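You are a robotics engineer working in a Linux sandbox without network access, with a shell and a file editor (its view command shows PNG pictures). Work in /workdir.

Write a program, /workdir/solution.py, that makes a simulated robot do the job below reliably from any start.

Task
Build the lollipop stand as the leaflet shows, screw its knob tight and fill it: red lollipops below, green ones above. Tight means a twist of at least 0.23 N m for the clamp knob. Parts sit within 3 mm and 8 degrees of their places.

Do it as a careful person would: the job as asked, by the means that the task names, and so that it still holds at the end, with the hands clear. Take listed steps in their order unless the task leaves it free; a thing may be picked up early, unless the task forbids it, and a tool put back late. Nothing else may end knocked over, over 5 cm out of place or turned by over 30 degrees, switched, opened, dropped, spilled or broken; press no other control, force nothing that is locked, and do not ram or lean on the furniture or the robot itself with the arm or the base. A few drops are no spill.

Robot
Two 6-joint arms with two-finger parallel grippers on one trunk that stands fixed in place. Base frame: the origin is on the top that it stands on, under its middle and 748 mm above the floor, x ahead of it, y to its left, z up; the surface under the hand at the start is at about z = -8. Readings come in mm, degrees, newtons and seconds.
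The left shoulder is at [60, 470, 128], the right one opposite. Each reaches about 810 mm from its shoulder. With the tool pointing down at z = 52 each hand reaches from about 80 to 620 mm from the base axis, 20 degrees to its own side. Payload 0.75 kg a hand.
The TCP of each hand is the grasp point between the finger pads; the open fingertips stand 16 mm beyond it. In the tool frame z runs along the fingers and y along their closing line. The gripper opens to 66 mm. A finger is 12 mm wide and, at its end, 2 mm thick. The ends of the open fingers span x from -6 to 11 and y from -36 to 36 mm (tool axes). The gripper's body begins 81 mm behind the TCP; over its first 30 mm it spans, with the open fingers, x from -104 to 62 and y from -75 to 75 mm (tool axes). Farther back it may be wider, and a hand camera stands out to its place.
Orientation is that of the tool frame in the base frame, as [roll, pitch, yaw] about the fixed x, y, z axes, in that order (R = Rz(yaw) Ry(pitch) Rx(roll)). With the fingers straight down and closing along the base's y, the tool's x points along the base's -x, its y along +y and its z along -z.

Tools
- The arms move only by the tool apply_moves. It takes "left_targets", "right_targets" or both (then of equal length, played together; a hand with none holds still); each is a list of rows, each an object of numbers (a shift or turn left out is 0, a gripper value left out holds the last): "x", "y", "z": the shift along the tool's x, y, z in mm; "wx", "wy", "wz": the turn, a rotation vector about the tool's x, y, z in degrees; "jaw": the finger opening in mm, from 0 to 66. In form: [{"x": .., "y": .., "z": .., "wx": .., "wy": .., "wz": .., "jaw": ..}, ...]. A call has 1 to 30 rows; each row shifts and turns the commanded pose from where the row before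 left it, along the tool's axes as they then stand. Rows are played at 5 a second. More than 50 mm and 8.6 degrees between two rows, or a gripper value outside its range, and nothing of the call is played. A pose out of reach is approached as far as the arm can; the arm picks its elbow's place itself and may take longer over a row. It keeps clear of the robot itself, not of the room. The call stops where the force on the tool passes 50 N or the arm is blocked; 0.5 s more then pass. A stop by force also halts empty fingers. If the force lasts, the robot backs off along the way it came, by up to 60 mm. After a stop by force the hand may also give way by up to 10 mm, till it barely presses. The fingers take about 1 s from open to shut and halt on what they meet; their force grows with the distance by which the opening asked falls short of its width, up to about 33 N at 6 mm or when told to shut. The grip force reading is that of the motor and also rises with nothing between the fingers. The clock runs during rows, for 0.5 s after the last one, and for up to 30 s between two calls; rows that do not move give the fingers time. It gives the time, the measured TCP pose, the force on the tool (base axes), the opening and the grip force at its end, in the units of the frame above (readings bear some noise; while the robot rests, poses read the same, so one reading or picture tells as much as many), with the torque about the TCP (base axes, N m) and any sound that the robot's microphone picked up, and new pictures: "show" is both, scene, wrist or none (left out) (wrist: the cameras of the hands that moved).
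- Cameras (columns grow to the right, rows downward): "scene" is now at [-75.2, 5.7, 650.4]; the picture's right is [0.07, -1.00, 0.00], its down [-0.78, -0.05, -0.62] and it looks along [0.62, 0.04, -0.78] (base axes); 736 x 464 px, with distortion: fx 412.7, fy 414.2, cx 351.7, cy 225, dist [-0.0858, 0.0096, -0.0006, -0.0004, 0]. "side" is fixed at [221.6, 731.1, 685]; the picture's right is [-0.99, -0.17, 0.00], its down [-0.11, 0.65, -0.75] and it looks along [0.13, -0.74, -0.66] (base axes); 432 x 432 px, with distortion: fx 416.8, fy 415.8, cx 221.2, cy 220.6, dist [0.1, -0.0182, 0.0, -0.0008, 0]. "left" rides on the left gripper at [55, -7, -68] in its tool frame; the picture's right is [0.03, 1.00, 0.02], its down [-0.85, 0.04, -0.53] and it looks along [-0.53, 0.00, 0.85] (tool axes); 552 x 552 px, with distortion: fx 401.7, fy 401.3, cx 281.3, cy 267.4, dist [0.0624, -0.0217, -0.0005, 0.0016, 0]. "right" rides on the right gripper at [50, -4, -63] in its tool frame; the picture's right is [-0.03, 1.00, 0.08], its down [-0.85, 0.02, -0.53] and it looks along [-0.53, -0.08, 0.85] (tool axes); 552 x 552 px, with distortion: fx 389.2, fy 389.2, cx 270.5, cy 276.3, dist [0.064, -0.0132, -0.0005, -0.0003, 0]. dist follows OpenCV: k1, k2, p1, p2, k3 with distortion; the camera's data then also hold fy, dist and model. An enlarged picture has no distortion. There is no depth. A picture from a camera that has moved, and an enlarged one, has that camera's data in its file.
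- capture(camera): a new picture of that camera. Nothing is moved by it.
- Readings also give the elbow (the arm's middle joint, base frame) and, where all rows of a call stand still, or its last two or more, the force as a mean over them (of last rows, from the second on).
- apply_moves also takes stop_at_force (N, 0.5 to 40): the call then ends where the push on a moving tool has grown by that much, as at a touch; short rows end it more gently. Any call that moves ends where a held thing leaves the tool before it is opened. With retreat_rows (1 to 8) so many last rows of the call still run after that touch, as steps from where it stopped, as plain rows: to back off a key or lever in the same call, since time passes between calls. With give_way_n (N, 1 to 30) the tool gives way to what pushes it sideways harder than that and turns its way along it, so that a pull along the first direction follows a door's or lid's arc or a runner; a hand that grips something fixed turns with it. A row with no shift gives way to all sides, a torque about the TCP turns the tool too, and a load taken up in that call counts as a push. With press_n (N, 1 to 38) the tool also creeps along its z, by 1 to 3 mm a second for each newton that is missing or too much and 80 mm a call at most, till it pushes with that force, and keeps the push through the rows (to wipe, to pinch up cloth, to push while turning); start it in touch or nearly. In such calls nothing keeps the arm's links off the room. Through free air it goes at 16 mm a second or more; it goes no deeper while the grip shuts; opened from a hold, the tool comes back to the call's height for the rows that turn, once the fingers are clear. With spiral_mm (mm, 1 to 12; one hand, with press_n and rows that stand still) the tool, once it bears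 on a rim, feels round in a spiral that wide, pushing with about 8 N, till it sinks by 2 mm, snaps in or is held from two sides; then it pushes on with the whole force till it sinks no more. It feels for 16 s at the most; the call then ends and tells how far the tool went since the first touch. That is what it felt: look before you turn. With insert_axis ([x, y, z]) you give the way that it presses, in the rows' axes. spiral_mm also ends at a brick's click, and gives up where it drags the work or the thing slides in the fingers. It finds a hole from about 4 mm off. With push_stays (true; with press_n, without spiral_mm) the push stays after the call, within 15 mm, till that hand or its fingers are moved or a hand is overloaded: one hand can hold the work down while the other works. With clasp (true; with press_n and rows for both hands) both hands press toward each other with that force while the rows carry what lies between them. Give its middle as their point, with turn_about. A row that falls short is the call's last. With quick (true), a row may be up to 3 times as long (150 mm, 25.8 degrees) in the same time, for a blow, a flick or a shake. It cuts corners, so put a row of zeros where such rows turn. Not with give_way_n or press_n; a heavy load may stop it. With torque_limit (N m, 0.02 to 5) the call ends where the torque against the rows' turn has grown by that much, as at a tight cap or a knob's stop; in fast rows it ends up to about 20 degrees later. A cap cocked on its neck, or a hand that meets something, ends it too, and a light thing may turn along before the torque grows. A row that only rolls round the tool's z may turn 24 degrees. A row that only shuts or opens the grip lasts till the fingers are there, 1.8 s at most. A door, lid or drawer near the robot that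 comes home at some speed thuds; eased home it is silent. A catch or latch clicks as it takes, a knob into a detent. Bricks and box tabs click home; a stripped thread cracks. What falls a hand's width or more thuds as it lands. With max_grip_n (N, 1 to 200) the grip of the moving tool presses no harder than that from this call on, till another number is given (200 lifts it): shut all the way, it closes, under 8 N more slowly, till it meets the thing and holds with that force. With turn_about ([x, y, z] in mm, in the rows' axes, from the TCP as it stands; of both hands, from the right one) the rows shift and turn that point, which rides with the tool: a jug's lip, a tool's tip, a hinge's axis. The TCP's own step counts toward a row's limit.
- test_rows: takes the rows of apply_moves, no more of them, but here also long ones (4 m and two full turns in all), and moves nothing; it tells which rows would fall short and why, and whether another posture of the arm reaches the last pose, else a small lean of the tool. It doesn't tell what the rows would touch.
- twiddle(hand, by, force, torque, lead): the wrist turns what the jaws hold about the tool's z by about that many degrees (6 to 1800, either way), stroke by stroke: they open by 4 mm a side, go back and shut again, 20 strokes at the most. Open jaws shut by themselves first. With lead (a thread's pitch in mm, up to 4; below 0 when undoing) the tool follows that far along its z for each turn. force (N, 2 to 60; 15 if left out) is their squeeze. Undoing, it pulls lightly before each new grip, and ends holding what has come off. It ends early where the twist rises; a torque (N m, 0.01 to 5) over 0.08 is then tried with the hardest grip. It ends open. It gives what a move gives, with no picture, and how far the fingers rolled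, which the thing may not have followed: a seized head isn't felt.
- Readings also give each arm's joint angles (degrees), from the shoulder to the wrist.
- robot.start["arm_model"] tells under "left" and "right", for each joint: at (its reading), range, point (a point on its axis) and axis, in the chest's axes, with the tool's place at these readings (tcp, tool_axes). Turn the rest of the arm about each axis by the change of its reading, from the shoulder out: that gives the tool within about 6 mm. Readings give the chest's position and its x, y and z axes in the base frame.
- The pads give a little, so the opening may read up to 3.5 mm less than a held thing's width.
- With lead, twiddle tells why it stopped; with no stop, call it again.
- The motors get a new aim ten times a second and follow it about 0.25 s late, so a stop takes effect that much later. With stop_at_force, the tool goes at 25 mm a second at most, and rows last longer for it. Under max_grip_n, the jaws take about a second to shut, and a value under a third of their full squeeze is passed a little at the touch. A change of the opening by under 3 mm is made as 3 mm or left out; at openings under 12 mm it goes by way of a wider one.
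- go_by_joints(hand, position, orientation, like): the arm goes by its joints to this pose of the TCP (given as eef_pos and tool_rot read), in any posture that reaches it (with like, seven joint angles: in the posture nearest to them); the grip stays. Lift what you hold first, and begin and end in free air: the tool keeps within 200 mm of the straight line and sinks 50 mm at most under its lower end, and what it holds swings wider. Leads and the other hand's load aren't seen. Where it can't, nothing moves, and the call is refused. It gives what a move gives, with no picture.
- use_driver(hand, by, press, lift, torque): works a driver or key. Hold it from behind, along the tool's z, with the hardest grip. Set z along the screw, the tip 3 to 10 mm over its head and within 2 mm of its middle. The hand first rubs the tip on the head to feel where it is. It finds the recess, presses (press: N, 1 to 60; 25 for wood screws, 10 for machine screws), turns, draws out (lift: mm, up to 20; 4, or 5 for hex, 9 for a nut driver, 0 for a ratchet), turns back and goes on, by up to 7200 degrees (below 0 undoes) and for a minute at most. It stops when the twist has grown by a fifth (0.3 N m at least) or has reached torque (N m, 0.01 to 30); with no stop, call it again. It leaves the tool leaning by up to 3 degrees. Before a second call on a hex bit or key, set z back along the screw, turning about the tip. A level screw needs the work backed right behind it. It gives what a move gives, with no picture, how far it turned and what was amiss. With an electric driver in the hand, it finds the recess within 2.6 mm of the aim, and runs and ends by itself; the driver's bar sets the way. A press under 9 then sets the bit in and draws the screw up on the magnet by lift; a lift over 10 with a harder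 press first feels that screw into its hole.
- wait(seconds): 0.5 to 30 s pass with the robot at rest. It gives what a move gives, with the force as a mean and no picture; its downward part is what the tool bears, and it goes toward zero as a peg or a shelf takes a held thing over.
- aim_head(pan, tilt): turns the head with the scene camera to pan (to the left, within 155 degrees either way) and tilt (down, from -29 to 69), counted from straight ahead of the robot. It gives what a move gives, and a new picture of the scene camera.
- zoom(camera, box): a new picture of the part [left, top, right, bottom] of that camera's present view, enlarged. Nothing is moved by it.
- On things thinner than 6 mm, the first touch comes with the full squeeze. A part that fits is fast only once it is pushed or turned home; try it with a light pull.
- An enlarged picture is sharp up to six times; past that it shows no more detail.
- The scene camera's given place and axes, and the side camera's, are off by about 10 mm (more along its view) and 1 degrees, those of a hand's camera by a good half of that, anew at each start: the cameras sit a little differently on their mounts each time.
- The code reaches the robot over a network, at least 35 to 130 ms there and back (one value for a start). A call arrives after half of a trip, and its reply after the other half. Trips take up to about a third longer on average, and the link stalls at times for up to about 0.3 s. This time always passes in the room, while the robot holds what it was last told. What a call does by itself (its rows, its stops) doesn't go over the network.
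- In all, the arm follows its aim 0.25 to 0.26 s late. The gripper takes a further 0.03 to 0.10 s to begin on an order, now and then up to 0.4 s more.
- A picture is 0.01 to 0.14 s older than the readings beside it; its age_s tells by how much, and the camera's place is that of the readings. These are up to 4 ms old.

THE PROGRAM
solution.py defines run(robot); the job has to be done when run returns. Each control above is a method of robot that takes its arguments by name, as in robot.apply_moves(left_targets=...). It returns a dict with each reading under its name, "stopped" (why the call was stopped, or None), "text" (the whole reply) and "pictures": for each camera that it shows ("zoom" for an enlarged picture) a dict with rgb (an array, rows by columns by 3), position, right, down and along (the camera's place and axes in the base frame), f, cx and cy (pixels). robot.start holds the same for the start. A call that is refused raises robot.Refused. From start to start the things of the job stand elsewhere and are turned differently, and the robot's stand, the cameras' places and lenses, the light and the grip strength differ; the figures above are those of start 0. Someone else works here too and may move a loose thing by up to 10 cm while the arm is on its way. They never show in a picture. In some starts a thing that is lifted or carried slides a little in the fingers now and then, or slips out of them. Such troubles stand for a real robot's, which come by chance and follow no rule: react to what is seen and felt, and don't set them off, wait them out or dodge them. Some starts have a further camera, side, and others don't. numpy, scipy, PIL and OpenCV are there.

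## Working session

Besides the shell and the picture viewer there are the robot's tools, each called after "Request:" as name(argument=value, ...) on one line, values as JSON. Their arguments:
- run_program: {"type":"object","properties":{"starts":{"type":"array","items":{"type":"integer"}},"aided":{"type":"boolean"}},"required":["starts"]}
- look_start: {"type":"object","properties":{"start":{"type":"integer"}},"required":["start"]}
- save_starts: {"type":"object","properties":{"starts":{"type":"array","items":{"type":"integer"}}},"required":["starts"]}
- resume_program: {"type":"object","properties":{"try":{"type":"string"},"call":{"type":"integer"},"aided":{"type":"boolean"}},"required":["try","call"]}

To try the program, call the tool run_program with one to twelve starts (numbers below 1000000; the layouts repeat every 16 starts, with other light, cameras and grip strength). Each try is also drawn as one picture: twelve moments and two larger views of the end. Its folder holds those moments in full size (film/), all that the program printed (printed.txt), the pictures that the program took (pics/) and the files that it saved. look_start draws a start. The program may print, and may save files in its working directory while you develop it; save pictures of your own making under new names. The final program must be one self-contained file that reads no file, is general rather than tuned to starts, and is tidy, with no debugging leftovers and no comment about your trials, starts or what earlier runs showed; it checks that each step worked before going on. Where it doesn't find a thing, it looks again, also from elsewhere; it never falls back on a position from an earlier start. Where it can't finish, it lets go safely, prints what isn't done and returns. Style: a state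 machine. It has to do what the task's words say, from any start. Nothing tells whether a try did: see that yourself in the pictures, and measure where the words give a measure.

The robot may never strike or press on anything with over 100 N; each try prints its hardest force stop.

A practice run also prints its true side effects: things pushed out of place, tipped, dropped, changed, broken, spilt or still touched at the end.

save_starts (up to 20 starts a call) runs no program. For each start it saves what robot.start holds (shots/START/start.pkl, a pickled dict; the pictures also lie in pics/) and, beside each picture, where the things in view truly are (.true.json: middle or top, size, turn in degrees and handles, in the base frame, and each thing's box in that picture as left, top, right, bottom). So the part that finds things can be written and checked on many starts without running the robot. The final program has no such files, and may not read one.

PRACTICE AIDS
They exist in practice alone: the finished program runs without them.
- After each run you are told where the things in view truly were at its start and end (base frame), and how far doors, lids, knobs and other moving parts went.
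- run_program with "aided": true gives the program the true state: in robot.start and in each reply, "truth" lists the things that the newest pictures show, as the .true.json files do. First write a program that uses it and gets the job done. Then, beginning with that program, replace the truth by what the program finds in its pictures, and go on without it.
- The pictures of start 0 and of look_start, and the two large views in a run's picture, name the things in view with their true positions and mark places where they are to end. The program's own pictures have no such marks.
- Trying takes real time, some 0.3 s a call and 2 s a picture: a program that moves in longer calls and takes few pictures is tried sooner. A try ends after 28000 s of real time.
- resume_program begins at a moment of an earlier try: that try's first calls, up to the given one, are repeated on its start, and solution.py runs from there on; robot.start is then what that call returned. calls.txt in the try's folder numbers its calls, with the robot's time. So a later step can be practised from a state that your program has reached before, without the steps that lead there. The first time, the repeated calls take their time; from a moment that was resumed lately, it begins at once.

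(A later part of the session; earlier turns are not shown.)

View /workdir/dev/m.png

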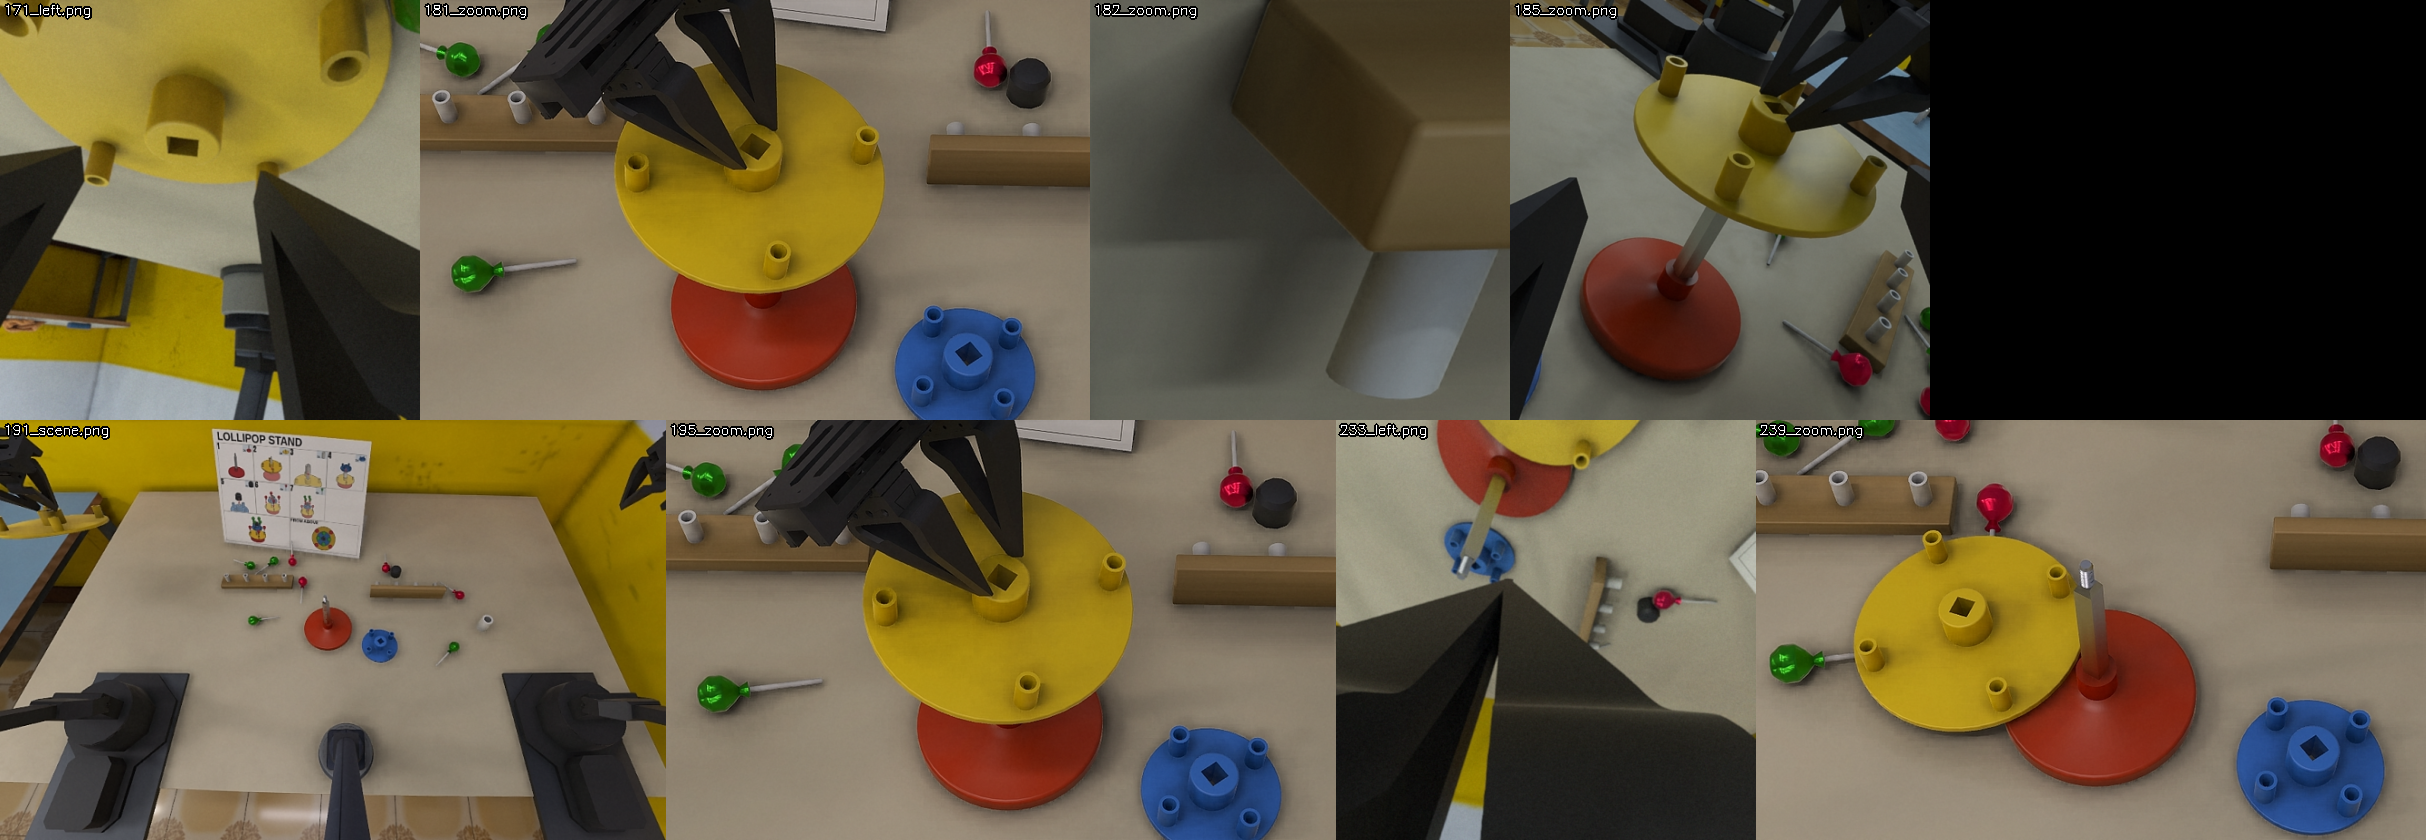

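```bash
cd /workdir/dev; cat src/80_planner.py; cat src/20_shapes.py; cat src/45_fit.py
```

```text
# ---------------------------------------------------------------------------- planning

BACK = 55.0     # length of the straight way on which open fingers come and go
HOVER = 20.0    # how far over the post or socket a load is looked at
RESERVE = Body("reserve", np.eye(4))    # round the robot's trunk, which it takes no hand into

# Where on its axis a thing is gripped, how wide it is there, how far beyond the TCP that is, the
# tool's headings and tilts to try as it rests on the table, in degrees, and what the grip costs.
Grip = namedtuple("Grip", "height width bite headings tilts risk", defaults=[0])
GRIPS = {
    "large tier": [Grip(18, 30.2, 8, range(0, 90, 15), (35, 28, 42, 15, 0))],
    "small tier": [Grip(18, 30.2, 7, (45, 30, 60, 0), (0, 15, 30, 42))],
    "sleeve": [Grip(27, 27.0, 5, [0], (0, 15, 30, 42, 52, 65, 90))],
    "knob": [Grip(14, 29.6, 6, [0], (0, 15, 28, 38, 52, 65, 90, 128, 142))],
    **dict.fromkeys(LOLLIPOPS, [
        Grip(0, None, 9, (0, 18, -18, 36, -36), (38, 28, 47, 60, 81, *range(15, -61, -15))),
        Grip(0, None, 11.5, range(-48, 49, 12), range(-70, 111, 15), 0.25),
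        Grip(0, None, 11.5, (-62, -55, 55, 62), range(-70, 111, 10), 0.5)]),
}
STICK_GRIPS = [Grip(height, 3.4, bite, [0], tilts) for height in range(-28, -60, -6)
               for bite, tilts in ((12.5, [0]), (14, (20, -20)), (15.5, (40, -40, 55, -55)))]
SOCKET_GRIP = Grip(18, 12.4, 9, (0, 25, -25, 50, -50), (45, 35, 55))

# A grasp is an arm, the thing's pose in its tool frame, and the width between its fingers.
Grasp = namedtuple("Grasp", "arm hold width risk", defaults=[0])
# A seat is a place in the frame of the part that bears it, and how deep a thing goes in there.
Seat = namedtuple("Seat", "bearer place depth")
# A site is a thing's pose, and the shifts that lead from it into free air.
Site = namedtuple("Site", "pose way seat", defaults=[None])
# A move takes or leaves a thing at a site.
Move = namedtuple("Move", "cost grasp site tool opening")


def grasps(thing, grip, arms, place=0 * Z):
    """The ways to hold the thing with a grip on its axis or at a place beside it."""
    axes = shift(-thing.place) @ thing.pose @ turn(Z * math.atan2(place[1], place[0]))
    if thing.kind in LOLLIPOPS:
        axes = axes @ turn(-Y * LYING)
    for tilt, heading, flip in itertools.product(grip.tilts, grip.headings, (0, math.pi)):
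        tool = (shift(thing.outward(place + grip.height * Z)) @ axes @ turn(Z * heading * DEG)
                @ turn(Y * (180 + tilt) * DEG) @ turn(Z * flip) @ shift(-grip.bite * Z))
        hold = inv(tool) @ thing.pose
        width = grip.width or np.ptp(thing.solids[0].corners @ hold[1, :3])
        for arm in arms:
            yield Grasp(arm, hold, width * thing.scale, grip.risk)


def free_seats(kind, stand):
    """Where on the stand a thing of that kind belongs."""
    if kind in STACK:
        return [Seat(stand[0], STACK[kind] * Z, (POST - STACK[kind]) * stand[0].scale)]
    tier = next(part for part in stand if part.kind == BEARERS[kind])
    seats = [Seat(tier, place + (DISC + STICK) * Z, (SOCKET - DISC) * tier.scale)
             for place in SOCKETS[tier.kind]]
    return [seat for seat in seats
            if all(norm(part.place - seated(seat)[:3, 3]) > HEAD for part in stand)]


def seated(seat):
    return seat.bearer.pose @ shift(seat.place * seat.bearer.scale)


def cheapest(moves):
    return min(filter(None, moves), key=lambda move: move.cost, default=None)


def tightness(room, enough):
    return max(1 - room / enough, 0) ** 2


class Planner:
    """Finds how one thing can be taken, and how it can be brought to a seat or laid down."""

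    def __init__(self, rig, thing, seats=(), more=()):
        self.rig, self.thing = rig, thing
        self.others = [other for other in (*rig.room[1:], *rig.things, *more) if other is not thing]
        self.obstacles = {arm: Crowd(self.others + arm.other.bodies(PARKED))
                          for arm in rig.arms}
        self.grasps = [grasp for grip in GRIPS[thing.kind]
                       for grasp in grasps(thing, grip, rig.arms)]
        self.goals = [Site(seated(seat), [(seat.depth + HOVER) * Z], seat) for seat in seats]
        self.mounts = {}

    def rate(self, grasp, site):
        """The move at the site with that grasp, or None if the arm cannot make it."""
        arm, tool, path = grasp.arm, site.pose @ inv(grasp.hold), []
        if tool[2, 2] > 0:
            return None
        for step in (0 * Z, -BACK * tool[:3, 2], *site.way, site.way[-1] / 2):
            path.append(arm.reach(shift(step) @ tool, 2 * DEG))
            if path[-1] is None or abs(path[-1] - path[0]).max() > 50 * DEG:
                return None
        tries = sum(norm((tool - old)[:3] / (0.5, 0.5, 0.5, 12)) < 1 for old in self.rig.tried)
        strain = grasp.risk + 0.7 * tightness(min(map(arm.leeway, path)), 14 * DEG) + 0.5 * tries
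        beneath = Crowd([self.rig.table, RESERVE] + [self.thing.at(site.pose)] * (not arm.load))
        spares, moves = [(18, strain), (9, strain + 0.15)], []
        if norm(tool[:2, 3]) < 100:     # fingers that are wide open keep farther from the trunk
            spares.append((62 - grasp.width, strain + 0.2))
        if grasp.width < 5:             # a stick, which a finger may nudge
            spares.append((5, strain + 0.5))
        for spare, cost in spares:
            hand = Crowd(arm.bodies(path[0], grasp.width + spare)[:4], -BACK * tool[:3, 2])
            own = hand.gap(beneath, 3)
            room = hand.gap(self.obstacles[arm], 7) if own > 0.2 else 0
            if room > 0.2:
                cost += 0.4 * tightness(own, 3) + tightness(room, 7)
                moves.append(Move(cost, grasp, site, tool, grasp.width + spare))
            if room == 7:
                break
        if not moves:
            return None
        *limbs, upper_arm = arm.bodies(path[0], grasp.width)
        room = Crowd(limbs[:4]).gap(Crowd([upper_arm]), 7)
        for a, b in zip([0 * Z, *site.way], site.way):
            swept = Crowd([limb.at(shift(a) @ limb.pose) for limb in limbs], b - a)
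            room = swept.gap(self.obstacles[arm], room)
        move = cheapest(moves)
        return move._replace(cost=move.cost + tightness(room, 7)) if room > 0.2 else None

    def best(self, grasp, sites):
        """The cheapest move at any of the sites, with the thing turned about its axis at will."""
        best, spins = None, range(0, 360, 90 if self.thing.kind in SOCKETS else 15)
        for spin, site in itertools.product(spins, sites):
            turned = site._replace(pose=site.pose @ turn(Z * spin * DEG))
            best = cheapest([best, self.rate(grasp, turned)])
            if best and best.cost < 0.05:
                break
        return best

    def mount(self, grasp):
        """The move that brings the thing to a seat with that grasp, or None."""
        screws = self.thing.kind != "knob" or grasp.hold[2, 2] < -0.999
        if id(grasp) not in self.mounts:
            self.mounts[id(grasp)] = self.best(grasp, self.goals) if screws else None
        return self.mounts[id(grasp)]

    def options(self, site):
        """The moves that take the thing at the site, and the cheapest pair that mounts it."""
        takes, best, least = [], None, math.inf
        for grasp in self.grasps:
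            if least < 0.25 or any(take.cost < 1.5 * grasp.risk for take in takes):
                break
            if take := self.best(grasp, [site]):
                takes.append(take)
                mount = take.cost < least and self.mount(grasp)
                if mount and take.cost + mount.cost < least:
                    best, least = (take, mount), take.cost + mount.cost
        return sorted(takes, key=lambda take: take.cost), best, least

    def steadying(self, arm):
        """The move by which the arm holds the thing, a tier, by a socket, or None."""
        return cheapest(self.rate(grasp, Site(self.thing.pose, [0 * Z]))
                        for place in SOCKETS[self.thing.kind]
                        for grasp in grasps(self.thing, SOCKET_GRIP, [arm], place))

    def dragging(self):
        """The move that draws the thing, a lollipop, by its stick to where it is freer, or None."""
        thing, others = self.thing, Crowd(self.others)

        def freedom(way):
            return min(Crowd([thing.at(shift(part * way) @ thing.pose)]).gap(others, 35) / part
                       for part in (0.2, 0.4, 0.7, 1))

        ahead = 40 * unit(thing.axis * (1, 1, 0)) + Z
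        ways = sorted((put(turn(Z * heading * DEG), ahead) for heading in range(-120, 121, 20)),
                      key=freedom, reverse=True)
        takes = (self.best(grasp, [Site(thing.pose, [Z])]) for grip in STICK_GRIPS
                 for grasp in grasps(thing, grip, self.rig.arms))
        return cheapest(self.rate(take.grasp, take.site._replace(way=[way]))
                        for take in filter(None, takes) for way in ways[:4])

    def way_out(self):
        """Straight up, or first out from under whatever is not to be moved."""
        fixed = Crowd([other for other in self.others if other.kind not in LOLLIPOPS])
        for length, heading in itertools.product((0, 15, 30, 45, 60, 80), range(0, 360, 30)):
            aside = put(turn(Z * heading * DEG), length * X)
            raised = self.thing.at(shift(aside + 6 * Z) @ self.thing.pose)
            if Crowd([raised], 45 * Z).gap(fixed, 5) > (4 if length else 0.01):
                return [aside + Z, aside + 50 * Z] if length else [50 * Z]
        return [50 * Z]

    def spots(self, slant=0, count=400):
        """Sites on the table with free room round them, first near its middle.

        With a slant, the thing may be off its resting pose by that much, and topple a little."""
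        others, kind = Crowd(self.others), self.thing.kind
        for ease in np.linspace(0, 1, count):
            tip = 90 * DEG if self.thing.axis[2] < -0.5 or slant and kind not in SOCKETS else 0
            if kind in LOLLIPOPS:
                tip = LYING + slant * RANDOM.uniform(-0.5, 1)
            place = [250, 0, 0] + RANDOM.uniform(-1, 1, 3) * (130 + 40 * ease, 200 + 200 * ease, 0)
            pose = turn(Z * RANDOM.uniform(0, 2 * math.pi)) @ turn(Y * tip)
            body = resting(self.thing.at(shift(place) @ pose), self.rig.level + 1.5 + 5 * slant)
            room = 55 - 35 * ease
            if Crowd([body], 200 * Z).gap(others, room) >= room:
                yield Site(body.pose, [40 * Z])

    def lay(self, grasp):
        """A move that lays the thing down as it is held, or None."""
        sites = itertools.chain(*(self.spots(slant * DEG, 200) for slant in (0, 30, 80)))
        moves = filter(None, (self.best(grasp, [site]) for site in sites))
        return cheapest(itertools.islice(moves, 6))

    def plan(self):
        """A move that takes the thing and one that mounts it or lays it down better, or None."""
        takes, direct, cost = self.options(Site(self.thing.pose, self.way_out()))
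        best, least, tried = direct, cost - 0.5, 0
        for site in self.spots():
            if not takes or least < takes[0].cost + 0.3 + 0.05 * tried:
                break
            for take in (takes[0], takes[RANDOM.integers(len(takes))]):
                if lay := self.best(take.grasp, [site]):
                    onward = min(self.options(site)[2], 3) if self.goals else 0
                    if take.cost + lay.cost + onward < least:
                        best, least = (take, lay), take.cost + lay.cost + onward
                    tried += 1
                    break
            tried += 0.25
        if takes and not best and (lay := self.lay(takes[0].grasp)):
            best = takes[0], lay
        trace("plan", self.thing.kind, "takes", len(takes), "direct", cost, "tried", tried, *([*[(m.grasp.arm.side, round(m.cost, 2), m.site.pose[:3, 3].round(), m.tool[:3, 2]) for m in best], "axis", best[0].grasp.hold[:3, 2], "width", best[0].grasp.width, "way", *best[0].site.way] if best else []))  # DEV
        return best


# ------------------------------------------------------------------------------ shapes

HEAD = 12.0             # radius of a lollipop's head
STICK = 69.5            # from the middle of the head to the end of the stick
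LYING = 81 * DEG        # how far a lollipop is tipped when it lies on the table
DISC = 4.3              # thickness of a tier's disc
HUB = 26.8              # height of a tier's hub, and of the knob
SOCKET = 25.5           # height of a socket's mouth over the tier's underside
COLLAR = 38.6           # height of the foot's collar, on which the large tier rests
SLEEVE = 40.6           # height of the sleeve
THREAD = 6.5            # how far the knob is screwed down
POST = 148.0            # height of the foot with its post and stud
SOCKETS = {"large tier": [63.4 * unit(x * X + y * Y) for x in (-1, 1) for y in (-1, 1)],
           "small tier": [35.4 * way for way in (X, Y, -X, -Y)]}
STACK = {"large tier": COLLAR, "sleeve": COLLAR + HUB, "small tier": COLLAR + HUB + SLEEVE,
         "knob": COLLAR + 2 * HUB + SLEEVE}
BEARERS = {"red": "large tier", "green": "small tier"}


def hole(radius, height, sides, at=(0, 0)):
    """The dark mouth of a hole, which shows in pictures but takes up no room."""
    return lathe([(radius, height - 0.05), (radius, height + 0.05)], sides, "hole", at)


def tier_shape(kind, radius, colour):
    solids = [lathe([(radius, 0), (radius, DISC)], 48, colour),
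              lathe([(15.1, DISC), (15.1, HUB)], 24, colour), hole(8.5, HUB, 4), hole(8.5, 0, 4)]
    for place in SOCKETS[kind]:
        solids += [lathe([(6.2, DISC), (6.2, SOCKET)], 14, colour, place),
                   hole(4.3, SOCKET, 10, place)]
    return solids


def lollipop_shape(colour):
    return [lathe([(4.7, 11.4), (10, 7), (HEAD, 0), (10.5, -6.2), (2.3, -15)], 14, colour),
            lathe([(2.3, -15), (5.4, -21)], 8, colour),
            lathe([(1.7, -STICK), (1.7, -21)], 10, "white")]


def head_shape(colour):
    arc = np.arange(12, 180, 26) * DEG
    return [lathe(1.02 * HEAD * np.c_[np.sin(arc), np.cos(arc)], 14, colour)]


def finger_shape(side):
    def section(z, xs, ys):
        return [(x, side * y, z) for x in xs for y in ys]
    knuckle = section(-25, (-23, 16), (2.5, 22))
    return [Solid(section(16, (-4.5, 6.5), (0, 2)) + knuckle, margin=0.8),
            Solid(knuckle + section(-50, (-31, 26), (4, 29)) + section(-72, (-25, 20), (6, 29)),
                  margin=1.5)]


SHAPES = {
    "foot": [lathe([(61.5, 0), (61.5, 9.5), (12.8, 21.5)], 48, "red"),
             lathe([(12.8, 21.5), (12.8, COLLAR)], 20, "red"),
             lathe([(8.1, COLLAR), (8.1, 126), (4.6, 130.5)], 4, "metal"),
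             lathe([(3.7, 130.5), (3.7, POST - 1)], 10, "metal")],
    "large tier": tier_shape("large tier", 75.0, "yellow"),
    "small tier": tier_shape("small tier", 45.0, "blue"),
    "sleeve": [lathe([(13.5, 0), (13.5, SLEEVE)], 24, "white"),
               hole(8.8, 0, 16), hole(8.8, SLEEVE, 16)],
    "knob": [lathe([(14.8, 0), (14.8, 21.7), (11.8, HUB)], 24, "black"), hole(4.2, 0, 10)],
    "red": lollipop_shape("red"),
    "green": lollipop_shape("green"),
    "red head": head_shape("red"),
    "green head": head_shape("green"),
    "holder": [box((-101, 101), (-21, 21), (0, 13), "wood")]
    + [lathe([(6.6, 13), (6.6, 35.7)], 12, "white", (x, 0)) for x in (-81, -27, 27, 81)],
    "leaflet": [prism([(0, 4.7), (2.5, 3), (152.5, 263), (150, 264.7)], 210, "white", 2),
                prism([(1, 0), (194, 0), (194, 3), (1, 3)], 210),
                prism([(3, 0), (194, 0), (150, 255)], 130)],
    "table": [box((-300, 1000), (-900, 900), (-50, 0))],
    "headroom": [box((-300, 1000), (-900, 900), (0, 190)), box((450, 1000), (-900, 900), (0, 350))],
    "room": [lathe([(51, -20), (51, 0)], 20), lathe([(46, 0), (46, 40), (38, 56)], 20),
             prism([(-32, 0), (32, 0), (18, 70), (-46, 70)], 32, margin=5),
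             prism([(-46, 70), (18, 70), (-88, 600), (-152, 600)], 32, margin=20),
             box((-200, -60), (-60, 60), (640, 760), margin=50),
             box((790, 900), (-900, 900), (0, 900)), box((-300, 900), (680, 900), (0, 900)),
             box((-300, 900), (-900, -680), (0, 900))],
    "reserve": [lathe([(57, 0), (57, 45), (45, 66)], 20)],
    "mount": [box((-200, 105), (-105, 105), (-148, -128)),
              Solid([(x, y * side, z) for x, y in ((-200, 102), (56, 102), (102, 56))
                     for side in (-1, 1) for z in (-128, -118)]),
              lathe([(75, -128), (75, -50), (55, 20)], 12, margin=25)],
    "upper arm": [box((-25, 25), (-50, 50), (0, 320), margin=10),
                  box((0, 85), (-50, 50), (275, 325), margin=10)],
    "forearm": [box((-28, 28), (-50, 50), (-25, 200), margin=10),
                lathe([(45, 200), (45, 320)], 8, margin=10)],
    "hand": [box((-35, 27), (-77, 77), (-100, -69), margin=3),
             box((-42, 35), (-35, 35), (-225, -100), margin=5),
             box((-118, -40), (-25, 38), (-140, -92), margin=4)],
    "turning hand": [lathe([(28, 5), (62, 60), (62, 95)], 12),
                     lathe([(85, 85), (128, 110), (128, 250)], 12)],
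    "camera": [box((-14, 14), (-14, 14), (-28, 0), margin=3)],
    "left finger": finger_shape(1),
    "right finger": finger_shape(-1),
}


# -------------------------------------------------------------- fitting bodies to pictures

Edges = namedtuple("Edges", "points normals offsets worth pixel")


def edges_near(body, picture, reach, around):
    """For each visible point of the body's outline, the picture's best edges within reach."""
    solids = [solid for solid in body.solids if solid.colour]
    outlines = [solid.outline(body.inward(picture.eye)) for solid in solids]
    points, normals, outer = (np.concatenate(column) for column in zip(*outlines))
    colours = np.repeat([solid.colour for solid in solids], [len(part[0]) for part in outlines])
    points, normals = body.outward(points), normals @ body.pose[:3, :3].T
    keep = picture.shows(points, around) & ~Crowd([body]).hides(picture.eye, points)
    if keep.sum() < 10:
        return None
    points, normals, outer, colours = points[keep], normals[keep], outer[keep], colours[keep]
    pixel = max(norm(points.mean(0) - picture.eye) / picture.focal[0], 0.25)
    count = max(math.ceil(2 * reach / pixel), 2) + 5
    offsets = np.arange(-count, count + 1) * pixel / 2
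    rgb = picture.colours(points[:, None] + offsets[:, None] * normals[:, None])
    change = np.log(rgb[:, 4:] + 15) - np.log(rgb[:, :-4] + 15)
    strength = norm(change, axis=2)
    peaks = (strength[:, 3:-3] > strength[:, 2:-4]) & (strength[:, 3:-3] >= strength[:, 4:-2])
    worth = peaks * (1 - np.exp(-(strength[:, 3:-3] / 0.16) ** 1.5))
    for colour in set(colours):
        rows = colours == colour
        if colour in ("hole", "black"):
            fitting = (change[rows, 3:-3].sum(2) > 0) | ~outer[rows, None]
        else:
            fitting = is_colour(rgb[rows, :-10], colour)
        worth[rows] *= np.where(fitting, 1, 0.2)
    best = np.argsort(-worth, axis=1)[:, :5]
    return Edges(points, normals, offsets[best + 5], np.take_along_axis(worth, best, 1),
                 np.full(len(points), pixel))


def fit(body, pictures, around, slide, swing, grow=0.0):
    """The body moved to where its outline lies on the pictures' edges, and the share that does.

    slide and swing are the expected errors along and about the base's axes, in mm and degrees;
    grow is that of the scale.  The crowd around may hide parts of the body."""
    spread = np.r_[slide * np.ones(3), swing * np.ones(3) * DEG, grow]
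    size = max(norm(solid.corners, axis=1).max() for solid in body.solids) * body.scale
    gone, share = np.zeros(7), 0.0
    for part in (1, 0.25):
        reach = min(2.2 * part * (spread[:3].max() + spread[3:].max() * size) + 1, 60)
        found = [edges_near(body, picture, reach, around) for picture in pictures]
        if not any(found):
            return body, 0.0
        points, normals, offsets, worth, pixel = map(np.concatenate, zip(*filter(None, found)))
        levers = points - body.place
        slopes = np.c_[normals, np.cross(levers, normals), (levers * normals).sum(1)]
        sharp = (0.45 + 0.6 * pixel)[:, None]

        def support(steps, blur):
            misses = offsets - (steps @ slopes.T)[..., None]
            return worth / (1 + (misses / (sharp + blur * reach / 6)) ** 2) ** 2

        def score(steps, blur):
            unlikely = (((steps + gone) / (spread + 1e-9)) ** 2).sum(-1)
            return support(steps, blur).max(-1).mean(-1) - 0.002 * unlikely

        step = best_step(score, spread, 6, 150) if part == 1 else np.zeros(7)
        for _ in range(6):
            weights = support(step, 0) / sharp ** 2 / 4
            scaled = slopes * spread
            stiffness = scaled.T @ (scaled * weights.sum(1, keepdims=True)) + np.eye(7)
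            pull = scaled.T @ (weights * offsets).sum(1) - gone / (spread + 1e-9)
            step = spread * np.linalg.solve(stiffness, pull)
        share = support(step, 0).max(-1).mean()
        gone = gone + step
        body = body.at(nudged(body.pose, step), 1 + step[6])
    return body, share


def best_fit(bodies, *arguments):
    return max((fit(body, *arguments) for body in bodies), key=lambda result: result[1])


def centred(pictures, body, around, slide, swing=0):
    """Those pictures that show the body, each with its camera shifted to see it just there."""
    kept = []
    for picture in pictures:
        found, share = fit(body, [picture], around, slide, swing)
        trace("  centred", found.place - body.place, share) if VERBOSE else 0  # DEV
        if share > 0.33:
            kept.append(copy.copy(picture))
            kept[-1].pose = shift(body.place - found.place) @ picture.pose
    return kept


def head_votes(colour, radius, places, picture, around=None, known=None):
    """For each place, how much the picture looks like a lollipop's head there, from -1 to 1.

    What the crowd around hides does not count, nor what is in line with the known things."""
    sight = unit(places - picture.eye)[:, None]
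    across = unit(np.cross(sight, picture.pose[:3, 1]))
    turns = np.arange(0, 360, 30)[:, None] * DEG
    ring = radius * (across * np.cos(turns) + np.cross(sight, across) * np.sin(turns))
    points = places[:, None] + 0.72 * ring
    inner, outer = picture.colours(points), picture.colours(points + 0.56 * ring)
    contrast = np.tanh(norm(np.log((inner + 15) / (outer + 15)), axis=2) / 0.4)
    votes = np.where(is_colour(inner, colour), contrast, -1) * picture.covers(points)
    if around:
        points = (points - 0.7 * radius * sight).reshape(-1, 3)
        counts = picture.shows(points, around) & ~known.hides(picture.eye, 2 * points - picture.eye)
        votes *= counts.reshape(votes.shape)
    return votes.mean(1)


def crossed_heads(colour, scale, layers, pictures, things):
    """New heads among the things, at those places of the layers where two views agree on one."""
    hopes = [sum(np.maximum(head_votes(colour, HEAD * scale, layer, picture), -0.2)
                 for picture in pictures) for layer in layers]
    places = np.vstack(layers)[np.argsort(-np.concatenate(hopes))[:1200]]
    around = Crowd(things)
    known = [thing for thing in things if thing.solids[0].colour == colour]
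    for _ in range(6):
        votes = np.array([head_votes(colour, HEAD * scale, places, picture, around, Crowd(known))
                          for picture in pictures])
        for other in known:
            votes *= norm(places - other.place, axis=1) > 1.5 * HEAD
        best = np.argmax(votes.sum(0) - places[:, 2] / 200)
        trace("  head", colour, places[best], votes[:, best]) if votes[:, best].sum() > 0.4 else 0  # DEV
        if votes[:, best].sum() < 0.85:
            return
        known.append(Body(colour + " head", shift(places[best]), scale))
        eyes = [picture.eye for picture, vote in zip(pictures, votes[:, best]) if vote > 0.3]
        if views_cross(eyes, places[best]) and has_room(known[-1], around, 0.6):
            yield known[-1]


def views_cross(eyes, place):
    return any(math.sin(angle(a - place, b - place)) > 0.55
               for a, b in itertools.combinations(eyes, 2))


def has_room(body, around, size):
    """Whether the body, shrunk to that size, keeps out of the crowd."""
    return Crowd([body.at(body.pose, size)]).gap(around, 1) > 0.01


def stick_support(lollipop, picture, ways, around):
    """For each way from the head, how much the picture looks like a wrapper and a stick there."""
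    stations = np.r_[16, 19, np.linspace(25, STICK - 2, 10), STICK + 4] * lollipop.scale
    points = lollipop.place + ways[:, None] * stations[:, None]
    across = unit(np.cross(ways, lollipop.place - picture.eye))[:, None]
    middle, left, right = (picture.colours(points + side * across) for side in (0, -3.6, 3.6))
    contrast = np.log((middle + 15) / (left + 15)) * np.log((middle + 15) / (right + 15))
    support = np.tanh(np.sqrt(np.maximum(contrast.sum(2), 0)) / 0.2) * is_colour(middle, "white")
    support[:, :2] = is_colour(middle[:, :2], lollipop.kind)
    head = Crowd([Body(lollipop.kind + " head", lollipop.pose, lollipop.scale)])
    points = points.reshape(-1, 3)
    seen = picture.shows(points, around) & ~head.hides(picture.eye, 2 * points - picture.eye, 1)
    return ((support - 0.3) * seen.reshape(support.shape)) @ np.r_[1.5, 1.5, [1] * 10, -1]


def fit_lollipop(guesses, pictures, around, slide, ways):
    """A lollipop's pose from guesses at its head and the ways in which its stick may point."""
    kind, scale = guesses[0].kind, guesses[0].scale
    heads = [Body(kind + " head", guess.pose, scale) for guess in guesses]
    lollipop = Body(kind, best_fit(heads, pictures, around, slide, 0)[0].pose, scale)
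    ways = ways(lollipop.place)
    support = sum(stick_support(lollipop, picture, ways, around) for picture in pictures)
    trials = []
    for _ in range(3):
        way = ways[support.argmax()]
        trials.append(lollipop.at(pointing(lollipop.place, -way)))
        support[angle(ways, way) < 8 * DEG] = -math.inf
    lollipop, share = best_fit(trials, pictures, around, np.minimum(slide, 0.7), 2)
    return lollipop.at(pointing(lollipop.place, lollipop.axis)), share


@functools.cache
def all_ways(count=6000):
    """Unit vectors spread evenly over the sphere."""
    heights, turns = np.linspace(-1, 1, count), np.arange(count) * math.pi * (3 - math.sqrt(5))
    return np.c_[np.sqrt(1 - heights ** 2)[:, None] * np.c_[np.cos(turns), np.sin(turns)], heights]
```

```bash
cd /workdir/dev; cat t62.py; python t62.py ../runs/079_start208 a 138 210 | cut -c1-260
```

```text
import sys,pickle,numpy as np
d,s,lo,hi=sys.argv[1],sys.argv[2],int(sys.argv[3]),int(sys.argv[4])
for n in range(lo,hi):
    try: nm,k,r=pickle.load(open('/workdir/runs/%s/rec/%04d.pkl'%(d,n),'rb'))
    except Exception as e: continue
    if not(isinstance(r,dict) and 'left_grip_width' in r): continue
    if s=='a':
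        ss=[x for x in('left','right') if k.get(x+'_targets')]
        if not ss: continue
        q=ss[0]
    else: q=s
    rows=k.get(q+'_targets') or []
    tot=np.sum([[w.get(a,0) for a in 'xyz'] for w in rows],0) if rows else 0
    print(n,q[0],nm[:8],len(rows),np.round(tot,1),rows[0].get('jaw') if rows else '',r[q+'_eef_pos'],r[q+'_grip_width'],r[q+'_finger_force'],r[q+'_force'],(r['stopped'] or '')[:50])
```

```bash
cd /workdir/runs/079_start208; ls; sed -n 135,212p calls.txt | cut -c1-330; cat pics/181_zoom.json; ls film
```

```text
calls.txt
film
film.png
pics
printed.txt
solution.py
135 152.8 s zoom
136 153.0 s zoom
137 153.4 s zoom
138 153.6 s test_rows
139 159.4 s apply_moves
140 159.5 s zoom
141 163.0 s zoom
142 163.2 s test_rows
143 169.6 s apply_moves
144 169.7 s zoom
145 172.5 s apply_moves
146 172.7 s test_rows
147 179.1 s apply_moves
148 179.2 s capture
149 181.7 s apply_moves
150 183.7 s apply_moves
151 184.8 s apply_moves
152 187.3 s apply_moves
153 187.4 s test_rows
154 188.8 s apply_moves
155 191.5 s apply_moves
156 193.1 s apply_moves
157 193.2 s zoom
158 193.3 s zoom
159 193.6 s test_rows
160 198.4 s apply_moves
161 198.5 s zoom
162 199.0 s test_rows
163 203.8 s apply_moves
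164 204.0 s test_rows
165 209.2 s apply_moves
166 209.3 s capture
167 209.4 s zoom
168 209.7 s test_rows
169 215.0 s apply_moves
170 215.1 s zoom
171 215.2 s zoom
172 215.4 s test_rows
173 220.6 s apply_moves
174 220.7 s zoom
175 221.2 s test_rows
176 226.4 s apply_moves
177 226.6 s test_rows
178 231.8 s apply_moves
179 231.9 s capture
180 232.0 s zoom
181 232.3 s test_rows
182 237.5 s apply_moves
183 237.6 s zoom
184 237.8 s zoom
185 238.0 s test_rows
186 242.0 s apply_moves
187 242.1 s zoom
188 242.6 s test_rows
189 246.6 s apply_moves
190 246.8 s test_rows
191 252.0 s apply_moves
192 252.1 s capture
193 252.2 s zoom
194 252.5 s test_rows
195 257.7 s apply_moves
196 257.8 s zoom
197 257.9 s zoom
198 258.2 s test_rows
199 262.2 s apply_moves
200 262.3 s zoom
201 262.8 s test_rows
202 266.8 s apply_moves
203 267.0 s test_rows
204 269.3 s apply_moves
205 269.4 s capture
206 270.5 s apply_moves
207 271.3 s go_by_joints
208 271.4 s test_rows
209 275.9 s apply_moves
210 275.9 s capture
211 276.1 s zoom
212 276.3 s zoom
{"position": [-85.8, -0.1, 638.5], "right": [-0.0013, -1.0, 0.0], "down": [-0.8664, 0.0011, -0.4993], "along": [0.4993, -0.0007, -0.8664], "f": 1267.0, "cx": 446.9, "cy": 301.4, "age_s": 0.043}00_0s.png
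01_26s.png
02_68s.png
03_110s.png
04_147s.png
05_209s.png
06_276s.png
07_363s.png
08_479s.png
09_550s.png
10_632s.png
11_710s.png
```

```bash
cd /workdir/runs; for d in 07[45]_* 080_*; do echo == $d; grep -aE "^.{0,12}(plan (large|small) tier|plan sleeve|plan knob|measured|SETBACK)" $d/printed.txt | head -22 | cut -c1-170 | grep -aA1 "plan large"; done
```

```text
== 074_start119
== 074_start140
== 074_start144
== 074_start145
== 074_start146
== 074_start147
== 074_start15
== 074_start162
== 075_start149
== 075_start150
== 075_start151
== 075_start152
== 075_start153
== 075_start155
== 075_start156
== 075_start157
== 075_start158
== 075_start161
== 080_start208
```

```bash
cd /workdir/runs; ls 080_start208 | head -20; cat ../dev/tt.sh; cat ../dev/devtools.py; cat ../dev/build.py; cat ../dev/r1.py; cat ../dev/res.sh
```

```text
calls.txt
dbg
film
film.png
pics
printed.txt
rec
solution.py
trace.txt
#!/bin/bash
# tt.sh FOLDER LO HI [width]: trace between calls
awk -v lo=$2 -v hi=$3 '{n=substr($1,2)+0; if(n>=lo&&n<=hi)print}' /workdir/runs/$1/trace.txt | grep -v -e "  arrive" -e "STATE choose" -e "  refit" | sed -E 's/ t[0-9]+ c[0-9]+\]/]/; s/  +/ /g' | cut -c1-${4:-170}
# ---- development aids (never part of the final program)
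import os, pickle, time, sys, traceback
np.set_printoptions(precision=2, suppress=True, linewidth=220)
cv2.setNumThreads(1)
_REC = None
def trace(*a):
    s = ' '.join(('%.2f' % x) if isinstance(x, (float, np.floating)) else str(x) for x in a).replace('np.float64', '').replace('np.int64', '')
    if _REC is None or _REC.robot is None: print('[%s]' % (_REC.n if _REC else ''), s)
    else:
        with open('trace.txt', 'a') as f: f.write('[%d t%.0f c%.0f] %s\n' % (_REC.n, _REC.t, time.process_time(), s))
def _pack(r):
    r = dict(r); r['pictures'] = {k: dict(p, rgb=cv2.imencode('.png', np.ascontiguousarray(p['rgb']), [cv2.IMWRITE_PNG_COMPRESSION, 1])[1]) for k, p in (r.get('pictures') or {}).items()}
    return r
def _unpack(r):
    r = dict(r); r['pictures'] = {k: dict(p, rgb=cv2.imdecode(p['rgb'], 1)) for k, p in r['pictures'].items()}
    return r
def load_call(folder, n):
    name, k, r = pickle.load(open('%s/rec/%04d.pkl' % (folder, n), 'rb'))
    return name, k, (_unpack(r) if isinstance(r, dict) else r)
class EndOfRecord(BaseException): pass
class Recorder:
    """Records every call of the real robot, or replays a record (robot=None)."""
    def __init__(s, robot, folder='.', n=0):
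        global _REC
        _REC = s; s.robot, s.folder, s.n, s.t = robot, folder, n, 0
        if robot is None:
            s.Refused = type('Refused', (Exception,), {}); s.start = load_call(folder, n)[2]
        else:
            os.makedirs('rec', exist_ok=True); s.Refused = robot.Refused; s.start = robot.start; s._save('start', {}, robot.start)
        s.last = s.start
    def _save(s, name, k, r):
        pickle.dump((name, k, _pack(r) if isinstance(r, dict) else r), open('rec/%04d.pkl' % s.n, 'wb'))
    def __reduce__(s): return (int, ())
    def __getattr__(s, name):
        def call(**k):
            s.n += 1
            if s.robot is None:
                if not os.path.exists('%s/rec/%04d.pkl' % (s.folder, s.n)): raise EndOfRecord()
                nm, k0, r = load_call(s.folder, s.n)
                if nm != name: raise EndOfRecord('diverged at %d: %s for %s' % (s.n, name, nm))
                if isinstance(r, str): raise s.Refused(r)
            else:
                try: r = getattr(s.robot, name)(**k)
                except s.Refused as e:
                    s._save(name, k, str(e)); trace('REFUSED', name, e); raise
                s._save(name, k, r)
            s.t = r.get('t', s.t); s.last = r
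            return r
        return call
class _P(pickle.Pickler):
    def persistent_id(s, o):
        if isinstance(o, Recorder): return ('robot',)
        if isinstance(o, type) and globals().get(o.__name__) is o: return ('class', o.__name__)
        if isinstance(o, list):
            for k, v in SHAPES.items():
                if v is o: return ('shape', k)
        if o is RANDOM: return ('random',)
class _U(pickle.Unpickler):
    def persistent_load(s, p):
        return _REC if p[0] == 'robot' else RANDOM if p[0] == 'random' else SHAPES[p[1]] if p[0] == 'shape' else globals()[p[1]]
def snapshot(obj):
    if _REC is not None and _REC.robot is not None:
        _P(open('rec/state%04d.pkl' % _REC.n, 'wb')).dump((obj, RANDOM.bit_generator.state))
def restore(folder, n):
    obj, RANDOM.bit_generator.state = _U(open('%s/rec/state%04d.pkl' % (folder, n), 'rb')).load()
    return obj


NAMES={'large tier':'large tier','small tier':'small tier','spacer sleeve':'sleeve','clamp knob':'knob','lollipop stand foot':'foot','red lollipop':'red','green lollipop':'green','lollipop holder':'holder','leaflet':'leaflet'}
def truth_bodies(T, s=None):
    out=[]
    s = s or [t['size'][0] for t in T if t['name']=='large tier'][0]/150
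    for t in T:
        k=NAMES[t['name']]; c=np.array([*t['centre'][:2],t['foot_top_z'][0]]); P=shift(c)@turn(Z*t['yaw']*DEG)
        if k=='leaflet':
            w=t['size'][0]/420; P=P@turn(Z*90*DEG)
            if P[0,0]<0: P=P@turn(Z*np.pi)
            out.append(Body(k,P@shift(-X*96.5*w),w))
        elif k in('red','green'): out.append(Body(k,shift(t['centre'])@shift(Z*4),s))
        else: out.append(Body(k,P,s))
    return out


def overlay(p, bodies, crop=None, size=None, dots=True):
    im=np.ascontiguousarray(p.rgb[...,::-1]); k=1; o=np.zeros(2)
    if crop is not None:
        c,r=crop; u=p.pixels(np.asarray(c,float)); w=r*p.focal[0]/max(put(inv(p.pose),np.asarray(c,float))[2],1); k=size/2/w; o=u-w
        im=cv2.warpAffine(im,np.array([[k,0,-k*o[0]],[0,k,-k*o[1]]]),(size,size),flags=cv2.INTER_CUBIC)
    else: im=im.copy()
    C=Crowd(bodies)
    for b in bodies if dots else []:
        for s in b.solids:
            if not s.colour: continue
            P=b.outward(s.outline(b.inward(p.eye))[0]); P=P[~C.hides(p.eye,P)]
            for u in (p.pixels(P)-o)*k:
                if abs(u).max()<3000: cv2.circle(im,tuple(np.round(u*8).astype(int)),7,(255,255,0) if s.colour!='blue' else (0,255,255),-1,cv2.LINE_AA,3)
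    return im


VERBOSE=False
def show(name, pictures, bodies, ball=None):
    if _REC is None or not pictures: return
    c, r = ball or extent(joined(bodies)); r += 12
    ims = [overlay(p, bodies, (c, r), 520) for p in pictures]
    d = 'dbg' if _REC.robot is not None else '/workdir/dev/dbg'
    os.makedirs(d, exist_ok=True)
    im = np.hstack(ims); cv2.putText(im, '%d %s' % (_REC.n, name), (5, 18), 0, 0.6, (255, 0, 255), 2)
    cv2.imwrite('%s/%04d_%s.jpg' % (d, _REC.n, name), im, [cv2.IMWRITE_JPEG_QUALITY, 92])
def checkpoint(job): pass
def resume(robot, folder, n):
    Recorder(robot, n=n); job = restore('/workdir/runs/' + folder, n)
    for a in job.rig.arms:
        if not hasattr(a, 'nominal'): a.nominal = shift([60, 470 if a.side == 'left' else -470, 127.9])
        if 'left_eef_pos' in robot.start: a.note(robot.start)
    return job
def resume_any(robot, moments):
    """moments: (folder, n); picks the one whose recorded readings are those of robot.start"""
    def miss(m):
        n = m[1]
        while 'left_eef_pos' not in (r := load_call('/workdir/runs/' + m[0], n)[2]): n -= 1
        s = robot.start if 'left_eef_pos' in robot.start else robot.test_rows(left_targets=[{'x': 0}])
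        return sum(norm(np.subtract(r[k], s[k])) for k in ('left_eef_pos', 'right_eef_pos')) if 'left_eef_pos' in s else 0
    here = os.path.basename(os.getcwd()).split('_')[-1]
    moments = [m for m in moments if m[0].split('_')[-1] == here]
    return resume(robot, *(moments[0] if len(moments) == 1 else min(moments, key=miss)))
"""build.py final | dev [experiment.py] [resume FOLDER N]"""
import glob,sys,re
src=''.join(open(f).read() for f in sorted(glob.glob('/workdir/dev/src/*.py')))
a=sys.argv[1:]
if a[0]=='final':
    out=''.join(l for l in src.splitlines(True) if '# DEV' not in l).rstrip()+'\n'
else:
    out=src+'\n\n'+open('/workdir/dev/devtools.py').read()
    open('/workdir/dev/lib.py','w').write(out)
    if a[0]=='lib': sys.exit()
    for x in a[1:]:
        if x.endswith('.py'): out+=open('/workdir/dev/'+x).read()
        else: out+='\n'+x+'\n'
compile(out,'solution.py','exec')
open('/workdir/solution.py','w').write(out)
print(len(out.splitlines()),'lines')
def run(robot):
    job = resume_any(robot, [('075_start152', 1025), ('075_start152', 1048), ('075_start152', 1312)])
    n = len(job.missing())
    def cp(job):
        if job.resume == 'choose' and len(job.missing()) < n - (1 if n < 3 else 0): raise SystemExit
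    globals()['checkpoint'] = cp
    try: job.run()
    except SystemExit: pass
#!/bin/bash
# res.sh FOLDER N [code]
cd /workdir/dev; python3 build.py dev "def run(robot):
    job = resume(robot, '$1', $2)
    $3
    job.run()"
```

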